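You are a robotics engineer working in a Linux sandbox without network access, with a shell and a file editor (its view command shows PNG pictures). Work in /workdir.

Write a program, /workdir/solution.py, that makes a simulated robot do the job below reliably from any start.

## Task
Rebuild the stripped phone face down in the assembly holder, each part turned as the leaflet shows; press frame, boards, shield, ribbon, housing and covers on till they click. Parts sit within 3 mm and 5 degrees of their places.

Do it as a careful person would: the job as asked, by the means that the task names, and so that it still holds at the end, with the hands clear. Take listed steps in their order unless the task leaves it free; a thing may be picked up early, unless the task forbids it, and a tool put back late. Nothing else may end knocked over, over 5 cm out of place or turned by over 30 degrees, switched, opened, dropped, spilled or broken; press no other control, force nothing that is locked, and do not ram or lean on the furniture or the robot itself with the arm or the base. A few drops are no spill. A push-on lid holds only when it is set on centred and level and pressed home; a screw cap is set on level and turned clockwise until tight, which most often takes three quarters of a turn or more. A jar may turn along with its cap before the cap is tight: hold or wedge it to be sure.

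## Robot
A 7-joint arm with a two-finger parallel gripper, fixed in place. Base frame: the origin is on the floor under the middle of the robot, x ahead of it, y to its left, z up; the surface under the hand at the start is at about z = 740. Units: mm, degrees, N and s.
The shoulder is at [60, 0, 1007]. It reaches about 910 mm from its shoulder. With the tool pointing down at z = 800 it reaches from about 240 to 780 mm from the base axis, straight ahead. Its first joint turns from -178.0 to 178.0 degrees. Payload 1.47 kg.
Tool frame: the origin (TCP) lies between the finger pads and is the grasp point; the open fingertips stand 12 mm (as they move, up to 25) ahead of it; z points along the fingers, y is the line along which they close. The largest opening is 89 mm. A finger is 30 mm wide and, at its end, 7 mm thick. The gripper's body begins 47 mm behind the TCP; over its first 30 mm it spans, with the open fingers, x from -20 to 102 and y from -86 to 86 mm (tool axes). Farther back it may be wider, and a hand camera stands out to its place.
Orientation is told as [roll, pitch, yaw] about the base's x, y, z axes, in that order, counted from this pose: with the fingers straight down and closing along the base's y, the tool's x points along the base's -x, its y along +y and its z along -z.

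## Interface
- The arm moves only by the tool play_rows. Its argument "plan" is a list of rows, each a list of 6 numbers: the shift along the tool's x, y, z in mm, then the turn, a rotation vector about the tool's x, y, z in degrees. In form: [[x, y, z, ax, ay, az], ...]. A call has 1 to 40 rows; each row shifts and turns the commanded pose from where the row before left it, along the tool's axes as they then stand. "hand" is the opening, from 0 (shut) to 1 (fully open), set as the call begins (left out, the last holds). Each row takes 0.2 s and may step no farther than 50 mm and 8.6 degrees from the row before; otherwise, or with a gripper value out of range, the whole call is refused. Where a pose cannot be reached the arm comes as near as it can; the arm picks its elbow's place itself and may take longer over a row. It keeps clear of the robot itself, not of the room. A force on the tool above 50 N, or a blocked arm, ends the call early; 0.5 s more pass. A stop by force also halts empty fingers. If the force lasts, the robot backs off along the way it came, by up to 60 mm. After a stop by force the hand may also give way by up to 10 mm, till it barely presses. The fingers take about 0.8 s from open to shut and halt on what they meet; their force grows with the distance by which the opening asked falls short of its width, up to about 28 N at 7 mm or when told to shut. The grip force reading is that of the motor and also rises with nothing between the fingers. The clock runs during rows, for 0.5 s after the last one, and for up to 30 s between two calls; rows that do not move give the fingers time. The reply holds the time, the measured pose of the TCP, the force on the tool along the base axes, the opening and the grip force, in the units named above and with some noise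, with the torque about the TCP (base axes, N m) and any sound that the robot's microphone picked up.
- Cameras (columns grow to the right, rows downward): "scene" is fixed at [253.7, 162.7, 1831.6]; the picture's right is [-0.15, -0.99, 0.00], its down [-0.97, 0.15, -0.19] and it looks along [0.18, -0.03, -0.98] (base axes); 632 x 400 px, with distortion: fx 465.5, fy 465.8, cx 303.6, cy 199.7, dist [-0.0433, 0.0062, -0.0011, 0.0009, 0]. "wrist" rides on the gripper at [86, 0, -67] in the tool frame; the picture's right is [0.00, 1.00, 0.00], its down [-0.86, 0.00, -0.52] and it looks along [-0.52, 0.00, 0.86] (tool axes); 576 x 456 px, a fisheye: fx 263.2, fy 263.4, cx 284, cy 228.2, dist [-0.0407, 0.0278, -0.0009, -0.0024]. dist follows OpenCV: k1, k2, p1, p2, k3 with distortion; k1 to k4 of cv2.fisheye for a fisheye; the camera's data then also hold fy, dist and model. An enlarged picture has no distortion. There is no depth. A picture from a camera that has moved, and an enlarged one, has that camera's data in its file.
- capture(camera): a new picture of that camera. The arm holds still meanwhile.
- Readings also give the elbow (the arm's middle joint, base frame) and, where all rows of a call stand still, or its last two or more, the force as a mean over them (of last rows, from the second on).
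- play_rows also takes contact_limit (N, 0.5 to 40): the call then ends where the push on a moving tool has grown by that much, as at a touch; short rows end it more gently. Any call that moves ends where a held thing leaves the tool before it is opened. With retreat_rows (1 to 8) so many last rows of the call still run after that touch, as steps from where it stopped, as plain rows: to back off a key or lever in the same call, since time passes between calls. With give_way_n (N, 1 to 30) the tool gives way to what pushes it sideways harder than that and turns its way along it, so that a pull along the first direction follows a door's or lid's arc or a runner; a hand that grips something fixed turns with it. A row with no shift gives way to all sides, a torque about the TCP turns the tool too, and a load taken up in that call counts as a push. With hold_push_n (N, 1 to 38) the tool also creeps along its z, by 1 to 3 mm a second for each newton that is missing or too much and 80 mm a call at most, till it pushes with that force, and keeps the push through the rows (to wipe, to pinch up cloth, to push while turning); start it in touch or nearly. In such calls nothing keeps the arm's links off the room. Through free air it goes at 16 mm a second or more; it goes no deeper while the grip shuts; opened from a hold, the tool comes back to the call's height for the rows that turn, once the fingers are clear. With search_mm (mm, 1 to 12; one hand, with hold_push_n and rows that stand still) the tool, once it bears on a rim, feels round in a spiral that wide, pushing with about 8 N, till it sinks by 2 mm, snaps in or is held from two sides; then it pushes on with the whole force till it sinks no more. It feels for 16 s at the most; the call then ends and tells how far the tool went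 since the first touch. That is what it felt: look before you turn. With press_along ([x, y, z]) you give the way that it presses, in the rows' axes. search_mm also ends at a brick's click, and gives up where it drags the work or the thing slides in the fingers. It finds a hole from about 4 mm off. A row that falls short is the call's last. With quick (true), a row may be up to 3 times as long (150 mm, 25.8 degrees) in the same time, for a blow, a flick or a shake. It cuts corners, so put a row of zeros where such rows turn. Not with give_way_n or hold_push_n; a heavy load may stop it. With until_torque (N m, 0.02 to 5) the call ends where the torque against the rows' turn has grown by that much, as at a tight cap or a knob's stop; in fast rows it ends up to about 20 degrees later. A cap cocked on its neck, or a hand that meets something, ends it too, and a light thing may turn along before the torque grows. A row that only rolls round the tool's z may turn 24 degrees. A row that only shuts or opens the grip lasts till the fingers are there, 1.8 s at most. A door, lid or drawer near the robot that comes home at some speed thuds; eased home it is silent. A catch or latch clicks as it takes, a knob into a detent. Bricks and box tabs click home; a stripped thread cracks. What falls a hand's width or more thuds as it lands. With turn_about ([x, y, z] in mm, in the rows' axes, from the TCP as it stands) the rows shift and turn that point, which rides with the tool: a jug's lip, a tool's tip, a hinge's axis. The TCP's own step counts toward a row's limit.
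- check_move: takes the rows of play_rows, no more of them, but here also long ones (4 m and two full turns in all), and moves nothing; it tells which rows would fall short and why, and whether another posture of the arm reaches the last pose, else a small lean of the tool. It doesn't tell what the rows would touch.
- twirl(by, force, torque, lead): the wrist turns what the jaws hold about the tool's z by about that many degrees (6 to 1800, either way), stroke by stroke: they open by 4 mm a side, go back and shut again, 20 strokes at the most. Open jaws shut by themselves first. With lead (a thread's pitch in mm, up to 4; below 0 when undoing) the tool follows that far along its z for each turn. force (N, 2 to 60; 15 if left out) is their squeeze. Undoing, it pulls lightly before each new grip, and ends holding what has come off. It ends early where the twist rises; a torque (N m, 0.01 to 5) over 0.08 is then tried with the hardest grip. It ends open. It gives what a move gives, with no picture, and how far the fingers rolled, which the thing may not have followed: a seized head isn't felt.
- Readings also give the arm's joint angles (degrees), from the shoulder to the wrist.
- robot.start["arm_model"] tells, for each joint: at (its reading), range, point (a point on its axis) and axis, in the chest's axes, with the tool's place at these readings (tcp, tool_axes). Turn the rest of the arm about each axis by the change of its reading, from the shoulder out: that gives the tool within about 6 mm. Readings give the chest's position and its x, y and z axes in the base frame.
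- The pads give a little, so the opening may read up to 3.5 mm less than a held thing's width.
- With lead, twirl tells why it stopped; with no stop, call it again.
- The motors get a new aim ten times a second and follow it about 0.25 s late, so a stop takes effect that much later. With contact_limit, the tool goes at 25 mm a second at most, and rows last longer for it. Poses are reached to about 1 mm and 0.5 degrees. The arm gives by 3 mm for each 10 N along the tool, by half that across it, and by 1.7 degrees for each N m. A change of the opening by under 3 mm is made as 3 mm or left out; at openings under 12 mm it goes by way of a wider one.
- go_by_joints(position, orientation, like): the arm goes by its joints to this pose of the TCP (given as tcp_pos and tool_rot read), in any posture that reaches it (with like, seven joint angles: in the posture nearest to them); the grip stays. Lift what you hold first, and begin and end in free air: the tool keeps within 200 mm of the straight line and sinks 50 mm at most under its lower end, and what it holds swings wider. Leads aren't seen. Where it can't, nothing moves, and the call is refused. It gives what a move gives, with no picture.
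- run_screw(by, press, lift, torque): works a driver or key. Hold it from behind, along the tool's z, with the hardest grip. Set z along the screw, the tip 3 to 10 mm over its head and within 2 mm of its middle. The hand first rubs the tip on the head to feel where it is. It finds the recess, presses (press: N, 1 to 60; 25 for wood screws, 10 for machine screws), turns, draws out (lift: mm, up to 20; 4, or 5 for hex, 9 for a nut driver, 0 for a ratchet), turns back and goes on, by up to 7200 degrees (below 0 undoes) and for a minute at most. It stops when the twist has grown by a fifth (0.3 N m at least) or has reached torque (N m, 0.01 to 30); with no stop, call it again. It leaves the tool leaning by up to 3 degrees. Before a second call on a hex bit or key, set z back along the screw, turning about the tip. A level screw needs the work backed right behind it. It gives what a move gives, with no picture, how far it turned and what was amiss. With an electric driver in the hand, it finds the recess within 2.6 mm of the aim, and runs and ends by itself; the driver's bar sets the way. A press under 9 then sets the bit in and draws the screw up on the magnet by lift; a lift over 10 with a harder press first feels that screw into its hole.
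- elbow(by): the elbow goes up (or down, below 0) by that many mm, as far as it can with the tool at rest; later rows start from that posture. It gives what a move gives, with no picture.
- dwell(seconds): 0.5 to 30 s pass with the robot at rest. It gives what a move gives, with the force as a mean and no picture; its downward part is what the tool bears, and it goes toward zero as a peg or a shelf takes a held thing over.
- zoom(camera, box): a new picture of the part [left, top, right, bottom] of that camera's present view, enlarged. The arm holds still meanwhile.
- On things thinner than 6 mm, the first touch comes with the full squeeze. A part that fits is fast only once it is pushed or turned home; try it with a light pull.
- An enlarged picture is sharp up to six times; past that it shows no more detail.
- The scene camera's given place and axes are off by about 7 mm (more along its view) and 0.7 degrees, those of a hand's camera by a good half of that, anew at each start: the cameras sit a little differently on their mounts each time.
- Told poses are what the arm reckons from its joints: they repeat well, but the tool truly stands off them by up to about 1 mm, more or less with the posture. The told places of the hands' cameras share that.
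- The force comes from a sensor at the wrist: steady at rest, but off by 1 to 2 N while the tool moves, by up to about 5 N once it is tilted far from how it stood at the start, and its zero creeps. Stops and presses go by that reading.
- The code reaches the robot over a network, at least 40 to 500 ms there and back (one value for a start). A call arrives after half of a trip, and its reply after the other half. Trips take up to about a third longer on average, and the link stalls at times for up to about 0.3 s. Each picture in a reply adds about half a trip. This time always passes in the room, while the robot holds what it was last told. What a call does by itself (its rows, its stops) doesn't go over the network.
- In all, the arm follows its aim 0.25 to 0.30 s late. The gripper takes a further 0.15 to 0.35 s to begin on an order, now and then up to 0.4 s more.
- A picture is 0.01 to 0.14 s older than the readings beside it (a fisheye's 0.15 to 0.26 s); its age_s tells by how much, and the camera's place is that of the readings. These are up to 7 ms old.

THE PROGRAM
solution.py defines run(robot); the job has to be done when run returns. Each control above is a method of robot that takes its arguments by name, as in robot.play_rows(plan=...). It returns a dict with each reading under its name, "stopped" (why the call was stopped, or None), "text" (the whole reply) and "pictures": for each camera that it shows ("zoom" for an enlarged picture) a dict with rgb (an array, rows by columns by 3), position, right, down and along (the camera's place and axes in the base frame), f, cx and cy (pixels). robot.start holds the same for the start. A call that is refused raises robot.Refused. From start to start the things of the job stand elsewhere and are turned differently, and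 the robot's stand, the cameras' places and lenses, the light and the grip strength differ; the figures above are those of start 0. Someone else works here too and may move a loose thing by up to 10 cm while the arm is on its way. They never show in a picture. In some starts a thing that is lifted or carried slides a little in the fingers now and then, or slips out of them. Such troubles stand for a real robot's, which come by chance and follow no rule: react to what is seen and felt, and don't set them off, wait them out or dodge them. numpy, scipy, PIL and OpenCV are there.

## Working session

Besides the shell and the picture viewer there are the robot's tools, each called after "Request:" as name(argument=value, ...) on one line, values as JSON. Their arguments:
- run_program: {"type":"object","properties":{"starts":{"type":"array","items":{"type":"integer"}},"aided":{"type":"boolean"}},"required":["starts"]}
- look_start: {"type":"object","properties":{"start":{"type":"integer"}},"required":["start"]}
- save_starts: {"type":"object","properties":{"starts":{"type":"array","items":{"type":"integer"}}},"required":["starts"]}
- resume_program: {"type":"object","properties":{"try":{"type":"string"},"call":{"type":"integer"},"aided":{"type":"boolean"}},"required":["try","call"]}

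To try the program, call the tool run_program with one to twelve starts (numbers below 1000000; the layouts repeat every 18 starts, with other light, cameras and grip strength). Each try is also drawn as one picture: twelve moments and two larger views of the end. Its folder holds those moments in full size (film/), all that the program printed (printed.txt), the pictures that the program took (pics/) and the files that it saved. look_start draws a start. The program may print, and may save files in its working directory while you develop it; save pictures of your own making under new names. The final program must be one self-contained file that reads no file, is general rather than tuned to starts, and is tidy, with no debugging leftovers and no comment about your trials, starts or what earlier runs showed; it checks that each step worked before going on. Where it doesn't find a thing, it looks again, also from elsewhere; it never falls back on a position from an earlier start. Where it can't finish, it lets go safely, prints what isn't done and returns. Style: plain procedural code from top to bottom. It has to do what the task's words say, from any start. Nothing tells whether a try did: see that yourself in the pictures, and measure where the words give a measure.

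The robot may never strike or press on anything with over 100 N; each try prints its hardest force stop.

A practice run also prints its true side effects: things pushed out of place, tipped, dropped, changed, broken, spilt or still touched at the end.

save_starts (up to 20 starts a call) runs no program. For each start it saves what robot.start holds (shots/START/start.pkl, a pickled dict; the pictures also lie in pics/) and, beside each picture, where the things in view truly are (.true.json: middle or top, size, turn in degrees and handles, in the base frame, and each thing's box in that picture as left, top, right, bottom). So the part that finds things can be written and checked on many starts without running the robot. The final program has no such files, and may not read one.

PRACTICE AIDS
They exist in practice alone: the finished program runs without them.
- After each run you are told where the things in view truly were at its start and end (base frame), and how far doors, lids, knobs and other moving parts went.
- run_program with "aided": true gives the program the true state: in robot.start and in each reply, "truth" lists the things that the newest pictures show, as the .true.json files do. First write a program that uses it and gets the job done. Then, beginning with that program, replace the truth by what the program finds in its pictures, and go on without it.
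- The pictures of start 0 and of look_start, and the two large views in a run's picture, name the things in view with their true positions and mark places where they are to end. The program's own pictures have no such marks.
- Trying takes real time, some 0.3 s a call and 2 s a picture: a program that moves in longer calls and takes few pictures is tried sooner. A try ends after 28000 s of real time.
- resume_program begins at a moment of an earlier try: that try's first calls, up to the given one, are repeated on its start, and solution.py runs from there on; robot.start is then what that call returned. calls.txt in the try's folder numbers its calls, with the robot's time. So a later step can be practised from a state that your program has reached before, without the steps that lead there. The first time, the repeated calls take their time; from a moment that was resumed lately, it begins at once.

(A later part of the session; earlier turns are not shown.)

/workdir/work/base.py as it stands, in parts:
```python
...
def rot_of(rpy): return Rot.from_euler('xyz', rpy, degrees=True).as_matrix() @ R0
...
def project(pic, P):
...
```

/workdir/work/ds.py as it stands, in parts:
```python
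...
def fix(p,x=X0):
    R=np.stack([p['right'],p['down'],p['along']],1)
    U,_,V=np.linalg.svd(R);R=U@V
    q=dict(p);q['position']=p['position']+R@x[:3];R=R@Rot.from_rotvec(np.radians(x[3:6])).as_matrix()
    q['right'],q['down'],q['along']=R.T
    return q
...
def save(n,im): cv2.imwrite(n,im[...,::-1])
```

View /workdir/work/t.png

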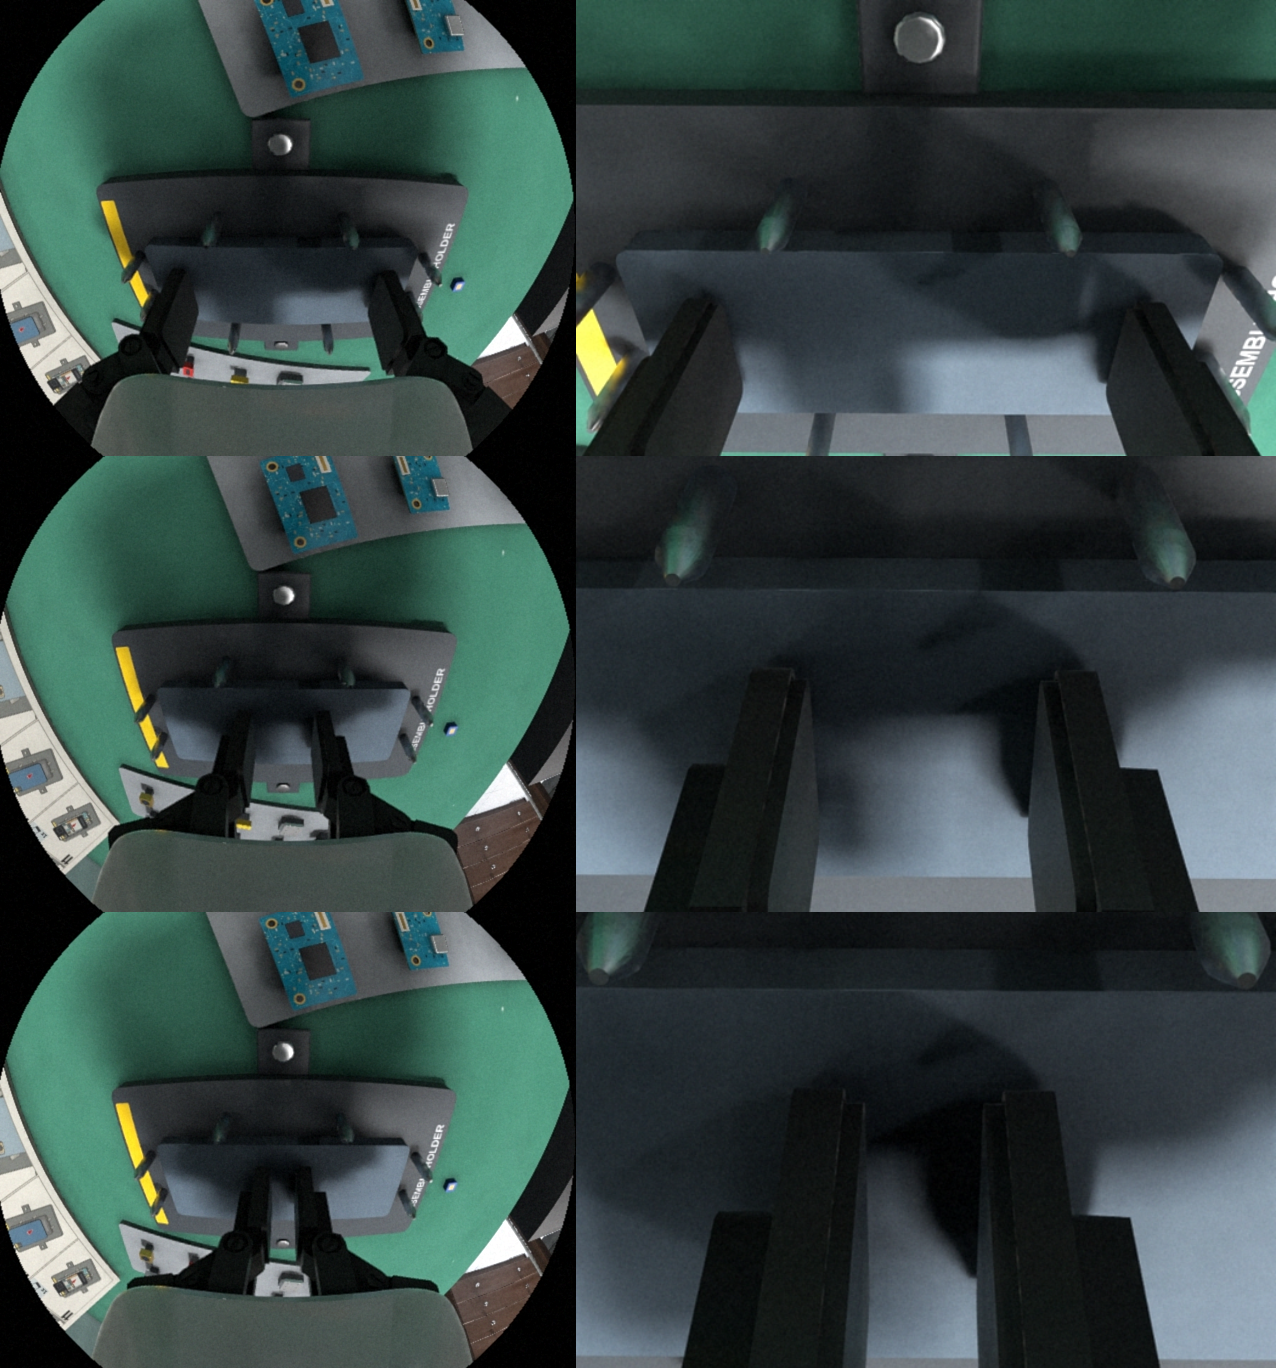

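```bash
cd /workdir; cat > work/f1.py <<'E'
import sys;sys.path.insert(0,'work')
from ds import *
from base import rot_of
o=pickle.load(open('/workdir/runs/008_start0/fing.pkl','rb'))
rows=[]
lead={89:12.6,30:25.1,12:25.4,0:24.6}
for (w,z),op in zip(o,(89,30,12,0)):
    z=fix(z);R=rot_of(w['rot']);t=np.array(w['tcp']);h=w['op']/2
    b=((z['rgb']/255.)**.45*400).clip(0,255).astype(np.uint8)
    k=1000/b.shape[1];b=cv2.resize(b,None,fx=k,fy=k,interpolation=cv2.INTER_CUBIC)
    for sy in(-1,1):
        for x in (-15,-10,-5,0,5,10,15):
            for y in (0,7):
                uv=(project(z,t+R@[x,sy*(h+y),lead[op]])+.5)*k-.5
                cv2.circle(b,(int(uv[0]),int(uv[1])),2,(255,0,0) if x else (255,255,0),-1)
    rows.append(b[int(b.shape[0]*.25):int(b.shape[0]*.85)])
save('work/t.png',np.vstack(rows))
E
python3 work/f1.py
```

```text
(no output)
```

View /workdir/work/t.png

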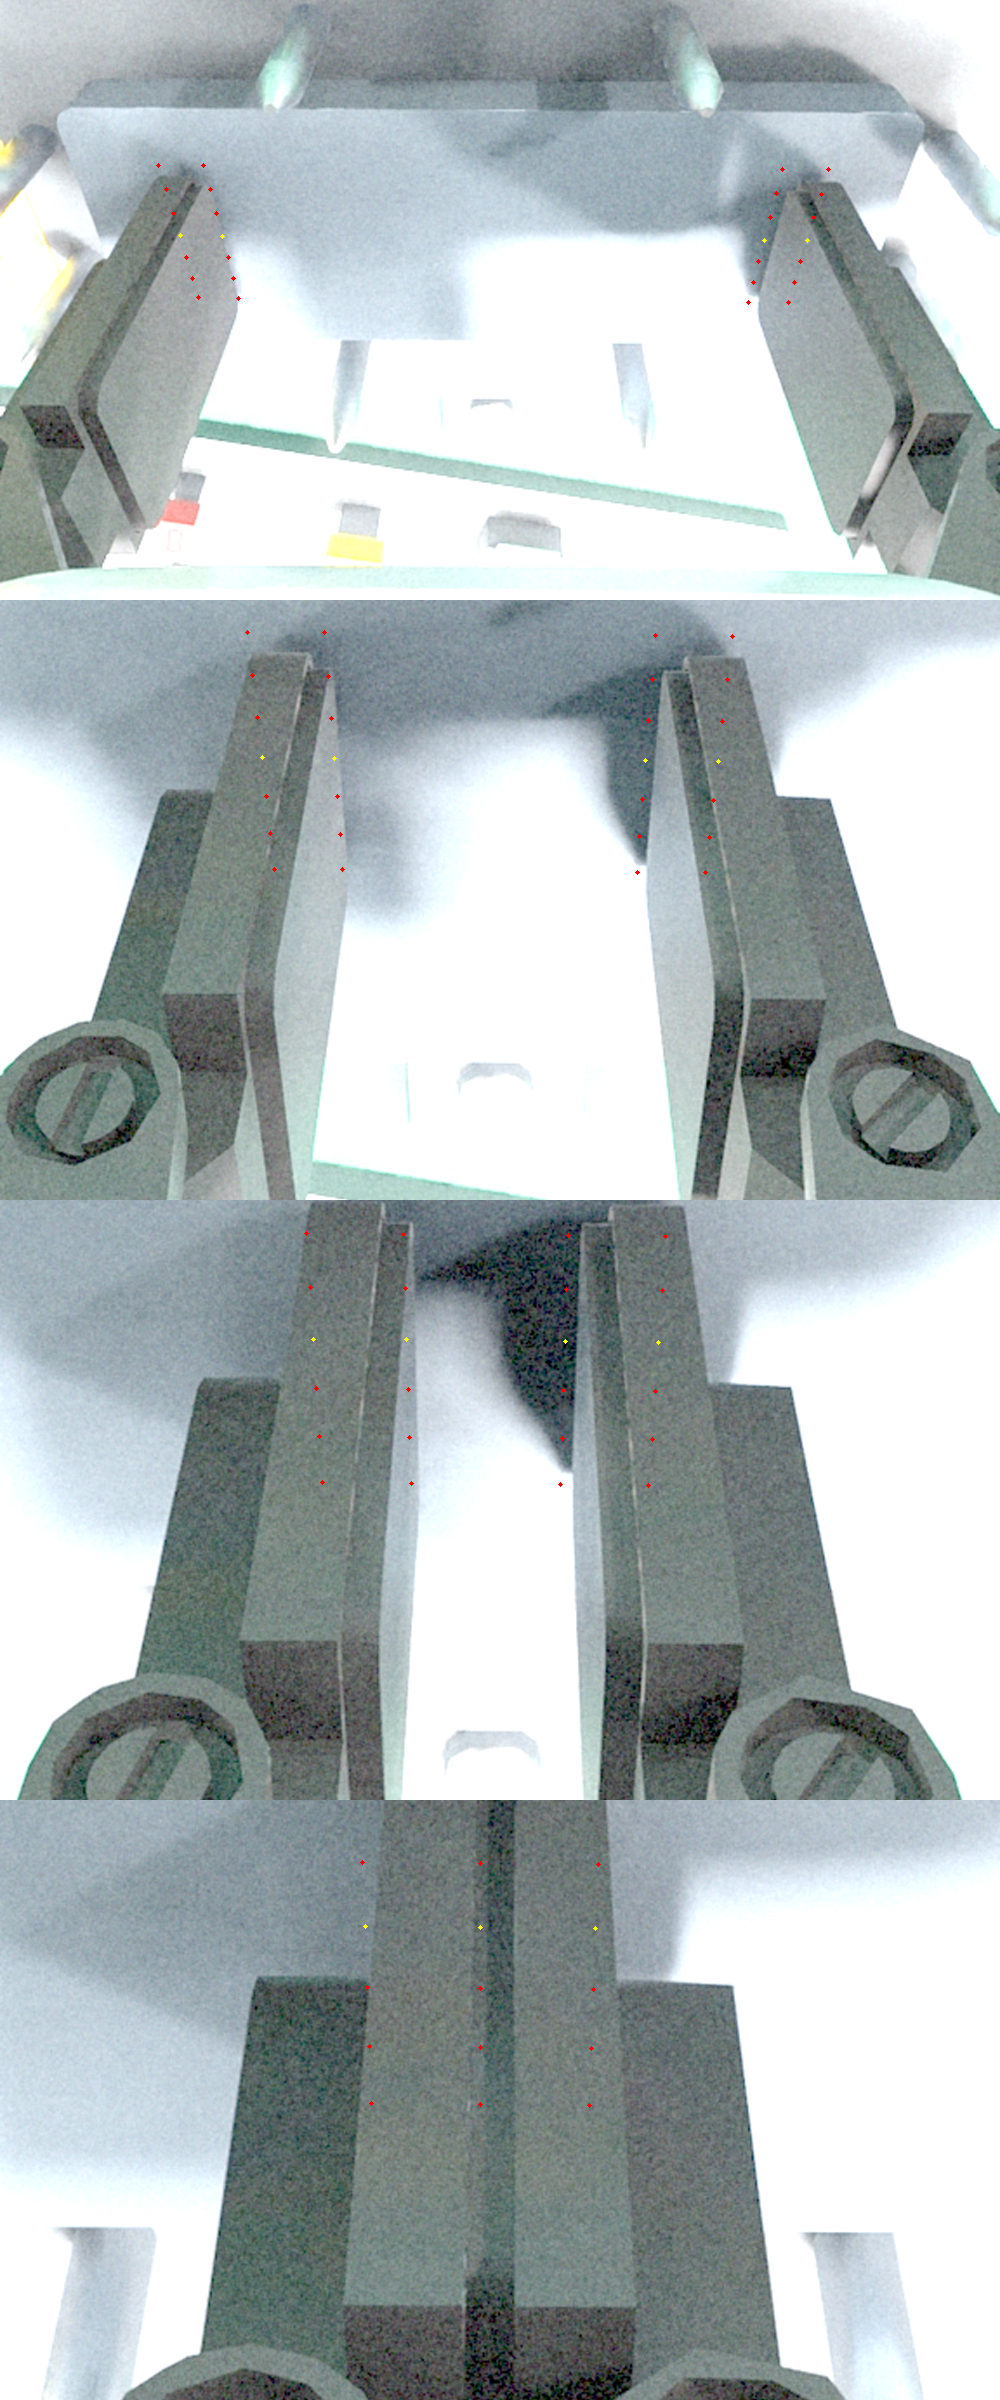

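```bash
cd /workdir; cat runs/008_start0/pics/*zoom*.json | head -5; echo; cat runs/008_start0/pics/*wrist*.json | head -2; ls runs/008_start0/pics | head; cat runs/008_start0/calls.txt | head -8 | cut -c1-300; head -20 runs/008_start0/printed.txt | cut -c1-400; python3 - <<'E'
import pickle
s=pickle.load(open('/workdir/shots/3/start.pkl','rb'))
print({k:(v if k not in('pictures','text') else '') for k,v in s.items()})
print({k:v for k,v in s['pictures']['wrist'].items() if k!='rgb'})
for i in range(18):
    s=pickle.load(open(f'/workdir/shots/{i}/start.pkl','rb'));w=s['pictures']['wrist'];print(i,s['tcp_pos'],s['tool_rot'],w['rgb'].shape,w['f'],w['cx'],w['cy'],s['joint angles'])
E
```

```text
{"position": [495.8, -9.9, 837.8], "right": [-1.0, -0.0007, -0.0], "down": [-0.0006, 0.8549, 0.5189], "along": [-0.0004, 0.5189, -0.8549], "f": 430.9, "cx": 287.8, "cy": 174.6, "age_s": 0.169}{"position": [497.1, -10.3, 850.7], "right": [-1.0, -0.0006, 0.0001], "down": [-0.0004, 0.8548, 0.519], "along": [-0.0005, 0.519, -0.8548], "f": 796.1, "cx": 287.8, "cy": 95.8, "age_s": 0.192}{"position": [496.9, -10.7, 851.0], "right": [-1.0, -0.0006, 0.0], "down": [-0.0005, 0.8548, 0.519], "along": [-0.0004, 0.519, -0.8548], "f": 1026.4, "cx": 287.8, "cy": 44.3, "age_s": 0.188}{"position": [496.2, -10.4, 850.0], "right": [-1.0, -0.0005, 0.0003], "down": [-0.0002, 0.855, 0.5186], "along": [-0.0006, 0.5186, -0.855], "f": 1261.9, "cx": 287.8, "cy": -9.0, "age_s": 0.191}
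{"position": [392.7, -45.2, 1060.4], "right": [-0.0007, 1.0, 0.002], "down": [0.8549, -0.0004, 0.5189], "along": [0.5189, 0.002, -0.8549], "f": 263.2, "cx": 284.0, "cy": 228.2, "fy": 263.4, "dist": [-0.0407, 0.0278, -0.0009, -0.0024], "model": "fisheye", "age_s": 0.189}{"position": [495.9, -9.9, 837.8], "right": [-1.0, -0.0006, -0.0], "down": [-0.0005, 0.8549, 0.5189], "along": [-0.0004, 0.5189, -0.8549], "f": 263.2, "cx": 284.0, "cy": 228.2, "fy": 263.4, "dist": [-0.0407, 0.0278, -0.0009, -0.0024], "model": "fisheye", "age_s": 0.175}{"position": [497.1, -10.4, 850.8], "right": [-1.0, -0.0006, 0.0], "down": [-0.0005, 0.8548, 0.519], "along": [-0.0004, 0.519, -0.8548], "f": 263.2, "cx": 284.0, "cy": 228.2, "fy": 263.4, "dist": [-0.0407, 0.0278, -0.0009, -0.0024], "model": "fisheye", "age_s": 0.188}{"position": [496.9, -10.7, 851.0], "right": [-1.0, -0.0006, 0.0001], "down": [-0.0004, 0.8548, 0.519], "along": [-0.0004, 0.519, -0.8548], "f": 263.2, "cx": 284.0, "cy": 228.2, "fy": 263.4, "dist": [-0.0407, 0.0278, -0.0009, -0.0024], "model": "fisheye", "age_s": 0.168}{"position": [496.2, -10.4, 850.0], "right": [-1.0, -0.0005, 0.0004], "down": [-0.0002, 0.855, 0.5186], "along": [-0.0006, 0.5186, -0.855], "f": 263.2, "cx": 284.0, "cy": 228.2, "fy": 263.4, "dist": [-0.0407, 0.0278, -0.0009, -0.0024], "model": "fisheye", "age_s": 0.175}000_scene.json
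000_scene.png
000_wrist.json
000_wrist.png
013_wrist.json
013_wrist.png
014_zoom.json
014_zoom.png
052_wrist.json
052_wrist.png
1 3.7 s go_by_joints
2 7.3 s play_rows
3 9.6 s play_rows
4 10.9 s dwell
5 14.2 s play_rows
6 15.5 s dwell
7 17.2 s play_rows
8 18.8 s play_rows
t: 14.2
tcp_pos: [497.1, 75.2, 770.6]
tool_rot: [0.0, 0.0, 90.1]
ft_force: [-0.5, -0.2, 0.8]
wrist_torque: [0.01, -0.05, 0.0]
opening: 88.9
finger_force: 0.1
joint angles: [3.9, 15.6, 5.7, 134.5, -3.0, 30.0, 101.9]
elbow: [189.1, 13.8, 1275.0]
joints allow a turn about the tool's z of: [80.0, -320.0]
chest position: [-0.1, -0.1, 1006.9]
chest axes: [[1.0, 0.0, 0.0], [0.0, 1.0, 0.0], [0.0, 0.0, 1.0]]
stopped in row 12: the force on the tool changed by as much as was asked; the commanded pose now lies on the row's line, as far along as the tool got
89 89.2 0.1 f0 0.1 (770.6, 0.8, 14.2) (770.6, 0.7) (770.5, 2.8) (770.4, 7.5) [0.0, 0.0, 90.0]
72 72.8 2.4 f0 0.3 (776.5, 0.9, 28.4) (776.5, 0.8) (776.4, 2.8) (776.2, 6.5) [0.0, 0.0, 90.0]
60 60.9 1.6 f0 0.4 (779.5, 0.9, 39.8) (779.5, 0.6) (779.4, 3.1) (779.1, 7.1) [0.0, 0.0, 90.0]
45 45.5 1.6 f0 0.2 (781.8, 0.3, 51.3) (781.8, 0.3) (781.7, 2.7) (781.6, 7.1) [0.0, 0.0, 90.0]
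30 30.4 0.8 f0 0.3 (783.1, 0.5, 63.2) (783.1, 0.5) (783.1, 2.8) (783.0, 7.2) [0.0, 0.0, 90.0]
20 19.9 0.6 f0 0.4 (783.5, 0.6, 77.0) (783.6, 0.4) (783.5, 2.7) (783.5, 7.4) [0.0, 0.0, 90.0]
12 11.9 0.2 f0 0.7 (783.4, 0.5, 89.0) (783.4, 0.3) (783.3, 2.6) (783.3, 7.0) [0.0, 0.0, 90.0]
{'stopped': None, 'text': '', 't': 0.0, 'tcp_pos': [443.7, 130.0, 1038.5], 'tool_rot': [0.0, 0.0, -0.1], 'ft_force': [0.0, 0.0, 0.0], 'wrist_torque': [0.0, 0.0, 0.0], 'opening': 88.9, 'finger_force': 0.1, 'joint angles': [93.2, -34.0, -58.5, 118.5, -28.8, 82.1, -135.8], 'elbow': [113.0, -138.0, 1265.1], 'chest position': [0.0, -0.0, 1007.1], 'chest axes': [[1.0, 0.0, 0.0], [0.0, 1.0, 0.0], [0.0, 0.0, 1.0]], 'pictures': '', 'arm_model': {'at': [93.22, -34.02, -58.45, 118.48, -28.81, 82.06, -135.81], 'range': [[-175.0, 175.0], [-116.0, 118.0], [-175.0, 175.0], [-3.0, 181.0], [-175.0, 175.0], [-95.0, 178.0], [-175.0, 175.0]], 'point': [[60.0, 0.0, 0.0], [60.0, 0.0, 0.0], [69.2, -163.7, 242.9], [112.6, -138.4, 258.2], [389.0, 77.3, 278.2], [389.0, 77.3, 278.2], [443.6, 130.2, 181.2]], 'axis': [[0.0, 0.0, 1.0], [-0.9984, -0.0562, 0.0], [0.0315, -0.5586, 0.8289], [-0.5621, 0.6758, 0.4768], [0.7114, 0.6891, -0.138], [-0.6958, 0.7182, -0.0006], [0.0005, -0.0004, -1.0]], 'slides': [False, False, False, False, False, False, False], 'tcp': [443.7, 130.1, 31.4], 'tool_axes': [[-1.0, 0.0017, -0.0005], [0.0017, 1.0, -0.0004], [0.0005, -0.0004, -1.0]]}}
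{'position': array([ 358. ,  129.9, 1106.1]), 'right': array([3.2e-03, 1.0e+00, 2.0e-04]), 'down': array([ 0.8556, -0.0029,  0.5176]), 'along': array([ 0.5176, -0.0015, -0.8556]), 'f': 263.2, 'cx': 284.0, 'cy': 228.2, 'fy': 263.4, 'dist': array([-0.0407,  0.0278, -0.0009, -0.0024]), 'model': 'fisheye', 'age_s': 0.174}
0 [479.4, -45.9, 993.9] [0.0, -0.1, 0.0] (456, 576, 3) 263.2 284.0 228.2 [88.2, -56.3, -67.2, 119.1, -50.1, 90.6, -145.5]
1 [460.3, -50.6, 987.4] [0.0, 0.0, 0.1] (456, 576, 3) 263.2 284.0 228.2 [-94.4, -51.1, 65.4, 124.0, 45.3, 85.2, 134.7]
2 [457.6, 69.6, 1042.0] [0.0, 0.0, -0.1] (456, 576, 3) 263.2 284.0 228.2 [91.9, -41.9, -60.4, 117.3, -35.5, 87.2, -138.6]
3 [443.7, 130.0, 1038.5] [0.0, 0.0, -0.1] (456, 576, 3) 263.2 284.0 228.2 [93.2, -34.0, -58.5, 118.5, -28.8, 82.1, -135.8]
4 [166.1, 455.2, 1069.4] [0.0, 0.0, 0.0] (456, 576, 3) 263.2 284.0 228.2 [75.1, -2.3, 1.8, 102.7, 0.1, 79.6, -103.2]
5 [416.9, 184.7, 1040.0] [0.0, 0.0, 0.0] (456, 576, 3) 263.2 284.0 228.2 [70.1, -19.2, -36.8, 120.2, -11.8, 75.7, -142.2]
6 [213.7, 350.4, 1059.3] [0.0, 0.0, 0.0] (456, 576, 3) 263.2 284.0 228.2 [64.9, -18.7, 1.1, 120.7, 0.3, 78.1, -114.1]
7 [446.2, -203.3, 1089.2] [0.0, 0.0, 0.0] (456, 576, 3) 263.2 284.0 228.2 [-46.2, -8.5, 16.8, 105.7, 2.5, 82.4, 150.2]
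8 [404.2, -224.9, 1083.4] [0.0, 0.1, 0.2] (456, 576, 3) 263.2 284.0 228.2 [-40.6, -13.1, 6.5, 111.5, 1.4, 81.6, 145.4]
9 [139.9, 359.1, 1088.4] [-0.1, 0.0, -0.1] (456, 576, 3) 263.2 284.0 228.2 [75.1, -21.2, 1.9, 118.1, 0.7, 83.2, -103.2]
10 [232.1, 469.1, 1087.6] [0.0, 0.0, 0.0] (456, 576, 3) 263.2 284.0 228.2 [66.6, 4.4, 3.4, 92.0, -0.3, 83.6, -109.9]
11 [231.7, 346.5, 1035.5] [0.0, -0.1, 0.1] (456, 576, 3) 263.2 284.0 228.2 [59.8, -17.9, 3.3, 123.8, 1.0, 74.0, -117.3]
12 [367.4, 135.9, 1091.6] [0.0, 0.0, 0.0] (456, 576, 3) 263.2 284.0 228.2 [69.8, -34.5, -32.5, 121.6, -17.7, 88.5, -137.4]
13 [475.9, 241.4, 993.7] [-0.1, -0.1, 0.0] (456, 576, 3) 263.2 284.0 228.2 [21.7, 1.2, 8.6, 111.1, -0.3, 67.6, -149.6]
14 [444.4, 144.5, 1014.3] [0.0, -0.1, 0.0] (456, 576, 3) 263.2 284.0 228.2 [95.7, -32.9, -61.2, 121.1, -29.2, 77.8, -134.3]
15 [471.3, 250.7, 987.0] [0.0, -0.1, 0.0] (456, 576, 3) 263.2 284.0 228.2 [22.5, 1.6, 8.9, 111.8, -0.3, 66.6, -148.4]
16 [466.1, -260.4, 1024.9] [0.0, 0.0, 0.0] (456, 576, 3) 263.2 284.0 228.2 [-29.3, 0.8, -3.4, 106.5, 0.0, 72.8, 147.3]
17 [438.8, -144.9, 1034.6] [0.1, -0.1, 0.1] (456, 576, 3) 263.2 284.0 228.2 [-45.0, -15.4, 21.2, 120.6, 5.8, 73.8, 153.8]
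```

```bash
mkdir -p /workdir/src && cd /workdir && cat > src/a_head.py <<'E'
"""Rebuilds the stripped phone in the assembly holder, part by part, as the leaflet shows.

Poses are 4 x 4 matrices in the base frame (mm, degrees). A part's frame lies in the middle of its
top face, with y toward the phone's top end. The hand's frame lies at the TCP, with x along the
line on which the fingers close, y toward the wrist camera and z up.
"""
from types import SimpleNamespace

import cv2
import numpy as np
from scipy.spatial.transform import Rotation

TABLE = 740.0
SHOULDER = np.array([60.0, 0.0])
TOOL_DOWN = np.diag([-1.0, 1.0, -1.0])
HAND_TO_TOOL = np.array([[0, 1, 0, 0], [1, 0, 0, 0], [0, 0, -1, 0], [0, 0, 0, 1.0]])
FULL_OPENING = 89.0
# How far the fingertips stand ahead of the TCP at each opening.
LEAD = np.array([(0, 24.6), (5.6, 25.0), (11.9, 25.4), (19.9, 25.55), (30.4, 25.1), (45.5, 23.8),
                 (60.9, 21.5), (72.8, 18.5), (89.2, 12.6)])
E
cat > src/c_geo.py <<'E'


# ---------------------------------------------------------------- geometry

def pose(x=0.0, y=0.0, z=0.0, yaw=0.0, pitch=0.0, roll=0.0):
    out = np.eye(4)
    out[:3, :3] = Rotation.from_euler("xyz", [pitch, roll, yaw], degrees=True).as_matrix()
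    out[:3, 3] = x, y, z
    return out


def nudge(six):
    """The pose of a small shift (mm) and turn (rotation vector, radians)."""
    out = np.eye(4)
    out[:3, :3] = Rotation.from_rotvec(six[3:]).as_matrix()
    out[:3, 3] = six[:3]
    return out


def turn_of(frame):
    return Rotation.from_matrix(frame[:3, :3]).as_rotvec()


def inverse(frame):
    return np.linalg.inv(frame)


def apply(frame, points):
    return np.asarray(points, float) @ frame[:3, :3].T + frame[:3, 3]


def wrap(angle, period=360.0):
    return (angle + period / 2) % period - period / 2


def yaw_of(frame):
    return np.degrees(np.arctan2(frame[1, 0], frame[0, 0]))


def tilt_of(frame):
    return np.degrees(np.arccos(min(1.0, frame[2, 2])))


def level(frame):
    return pose(*frame[:3, 3], yaw_of(frame))


def at_height(frame, z):
    out = frame.copy()
    out[2, 3] = z
    return out


def raised(frame, by):
    return at_height(frame, frame[2, 3] + by)


def apart(a, b):
    """The level distance between two poses."""
    return float(np.linalg.norm(a[:2, 3] - b[:2, 3]))


def corners(xs, ys, zs):
    return np.array([(x, y, z) for x in xs for y in ys for z in zs], float)


def polar(frame):
    """Bearing and distance from the shoulder, and the hand's twist from camera outward."""
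    dx, dy = frame[:2, 3] - SHOULDER
    bearing = np.degrees(np.arctan2(dy, dx))
    return bearing, np.hypot(dx, dy), wrap(yaw_of(frame) + 90 - bearing)


def from_polar(bearing, radius, twist, z):
    x, y = SHOULDER + radius * np.array([np.cos(np.radians(bearing)), np.sin(np.radians(bearing))])
    return pose(x, y, z, bearing + twist - 90)


def lead(opening):
    return float(np.interp(opening, LEAD[:, 0], LEAD[:, 1]))


# ---------------------------------------------------------------- the arm

def note(job, reply):
    """Keeps the readings of a reply."""
    tool = np.eye(4)
    tool[:3, :3] = pose(0, 0, 0, *np.array(reply["tool_rot"])[[2, 0, 1]])[:3, :3] @ TOOL_DOWN
    tool[:3, 3] = reply["tcp_pos"]
    job.hand = tool @ HAND_TO_TOOL
    job.opening = reply["opening"]
    job.reply = reply
    return reply


def path(start, end, step, turn):
    """Poses from start to end, round the shoulder and never through the wrist's end stop."""
    def numbers(frame):
        return np.r_[polar(frame), frame[2, 3], turn_of(inverse(level(frame)) @ frame)]

    a, b = numbers(start), numbers(end)
    d = b - a
    length = np.linalg.norm([np.radians(d[0]) * max(a[1], b[1]), d[1], d[3]])
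    angle = abs(d[0] + d[2]) + np.degrees(np.linalg.norm(d[4:]))
    count = int(np.ceil(max(length / step, angle / turn, 1e-3)))
    pace = np.ones(count) if count < 3 else np.r_[0.3, 0.7, np.ones(count - 1), 0.7, 0.3]
    stages = [a + d * share for share in np.cumsum(pace) / pace.sum()]
    return [from_polar(*s[:4]) @ nudge(np.r_[0, 0, 0, s[4:]]) for s in stages]


def rows_for(start, poses):
    rows = []
    for target in poses:
        step = HAND_TO_TOOL @ inverse(start) @ target @ HAND_TO_TOOL
        rows.append([round(float(v), 4) for v in np.r_[step[:3, 3], np.degrees(turn_of(step))]])
        start = target
    return rows


def move(job, *targets, step=45.0, turn=8.0, rest=1, opening=None, **options):
    """Takes the hand through the targets. Returns False where it was stopped or fell short."""
    poses, last = [], job.aim
    for target in targets:
        poses += ([last] if poses else []) + path(last, target, step, turn)
        last = target
    poses += [last] * rest
    if opening is not None:
        options["hand"] = float(np.clip(opening / FULL_OPENING, 0, 1))
    for first in range(0, len(poses), 40):
        batch = poses[first:first + 40]
        reply = note(job, job.robot.play_rows(plan=rows_for(job.aim, batch), **options))
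        job.aim = batch[-1]
        if reply["stopped"]:
            job.aim = job.hand.copy()
            return False
    if np.linalg.norm(job.hand[:3, 3] - job.aim[:3, 3]) > 15:
        job.aim = job.hand.copy()
        return False
    return True


def take_posture(job, target):
    """Goes by the joints to the posture with the elbow up and the wrist midway in its range."""
    tool = target @ HAND_TO_TOOL
    angles = Rotation.from_matrix(tool[:3, :3] @ TOOL_DOWN).as_euler("xyz", degrees=True)
    bearing, _, twist = polar(target)
    note(job, job.robot.go_by_joints(position=tool[:3, 3].tolist(), orientation=angles.tolist(),
                                     like=[float(bearing), 10, 0, 100, 0, 60, float(-twist)]))
    job.aim = job.hand.copy()


# ---------------------------------------------------------------- pictures

def camera_of(picture):
    out = np.eye(4)
    axes = np.stack([picture["right"], picture["down"], picture["along"]], 1)
    out[:3, :3] = Rotation.from_matrix(axes).as_matrix()
    out[:3, 3] = picture["position"]
    return out


def camera_pose(job, view):
    return view.told @ job.mount


def project(job, view, points):
    local = apply(inverse(camera_pose(job, view)), points)
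    return view.centre + view.f * local[..., :2] / np.maximum(local[..., 2:], 1.0)


def look(job, points):
    """An enlarged wrist picture that holds these points, or None where they are out of view."""
    lens = job.lens
    local = apply(inverse(job.hand @ job.nominal @ job.mount), points)
    off_axis = np.maximum(np.linalg.norm(local[:, :2], axis=1), 1e-6)
    angle = np.arctan2(off_axis, local[:, 2])
    bent = angle * np.polyval(np.r_[lens["dist"][::-1], 1], angle ** 2)
    pixels = [lens["cx"], lens["cy"]] + lens["f"] * local[:, :2] * (bent / off_axis)[:, None]
    limit = np.array(lens["rgb"].shape[1::-1]) - 1
    low, high = np.clip(pixels.min(0), 0, limit), np.clip(pixels.max(0), 0, limit)
    if (high - low).min() < 4:
        return None
    half = np.maximum((high - low) / 2, [48, 36])
    middle = np.clip((high + low) / 2, half, limit - half)
    box = [int(round(v)) for v in np.r_[middle - half, middle + half]]
    picture = note(job, job.robot.zoom(camera="wrist", box=box))["pictures"]["zoom"]
    return SimpleNamespace(rgb=picture["rgb"], told=camera_of(picture), f=picture["f"],
                           centre=np.array([picture["cx"], picture["cy"]]), hand=job.hand.copy(),
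                           opening=job.opening)
E
cat > work/t_survey.py <<'E'

import pickle
def run(robot):
    job = SimpleNamespace(robot=robot, mount=np.eye(4), lens=robot.start["pictures"]["wrist"])
    note(job, robot.start)
    job.nominal = inverse(job.hand) @ camera_of(job.lens)
    out=[]
    H=TABLE+350
    take_posture(job, from_polar(0, 480, 0, H))
    for b in (0,-35,35,70):
        ok=move(job, from_polar(b, 490, 0, H)@pose(pitch=8), rest=2)
        g=from_polar(b,0,0,TABLE+15)
        vs=[]
        for xs,ys in (((-260,10),(500,800)),((-10,260),(500,800)),((-190,10),(220,520)),((-10,190),(220,520))):
            vs.append(look(job, apply(g,corners(xs,ys,[0]))))
        out.append((b,[vars(v) for v in vs]))
        print(b,ok,job.reply['joint angles'])
    pickle.dump((job.nominal,out),open('survey.pkl','wb'))
E
cat src/a_head.py src/c_geo.py work/t_survey.py > solution.py; python3 -c "
import solution as s, numpy as np, pickle
from types import SimpleNamespace as N
st=pickle.load(open('shots/3/start.pkl','rb'))
j=N();s.note(j,st);np.set_printoptions(precision=3,suppress=True);print(j.hand, s.inverse(j.hand)@s.camera_of(st['pictures']['wrist']), s.polar(j.hand))
T=s.from_polar(0,480,0,1000)@s.pose(pitch=8);print(T)
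"
```

```text
[[   0.002   -1.       0.     443.7  ]
 [   1.       0.002    0.     130.   ]
 [   0.       0.       1.    1038.5  ]
 [   0.       0.       0.       1.   ]] [[ 1.    -0.001 -0.001 -0.25 ]
 [-0.001 -0.856 -0.518 85.7  ]
 [ 0.     0.518 -0.856 67.6  ]
 [ 0.     0.     0.     1.   ]] (np.float64(18.716707078496142), np.float64(405.1242895704971), np.float64(161.18329292150383))
[[   0.       0.99    -0.139  540.   ]
 [  -1.       0.      -0.       0.   ]
 [   0.       0.139    0.99  1000.   ]
 [   0.       0.       0.       1.   ]]
```

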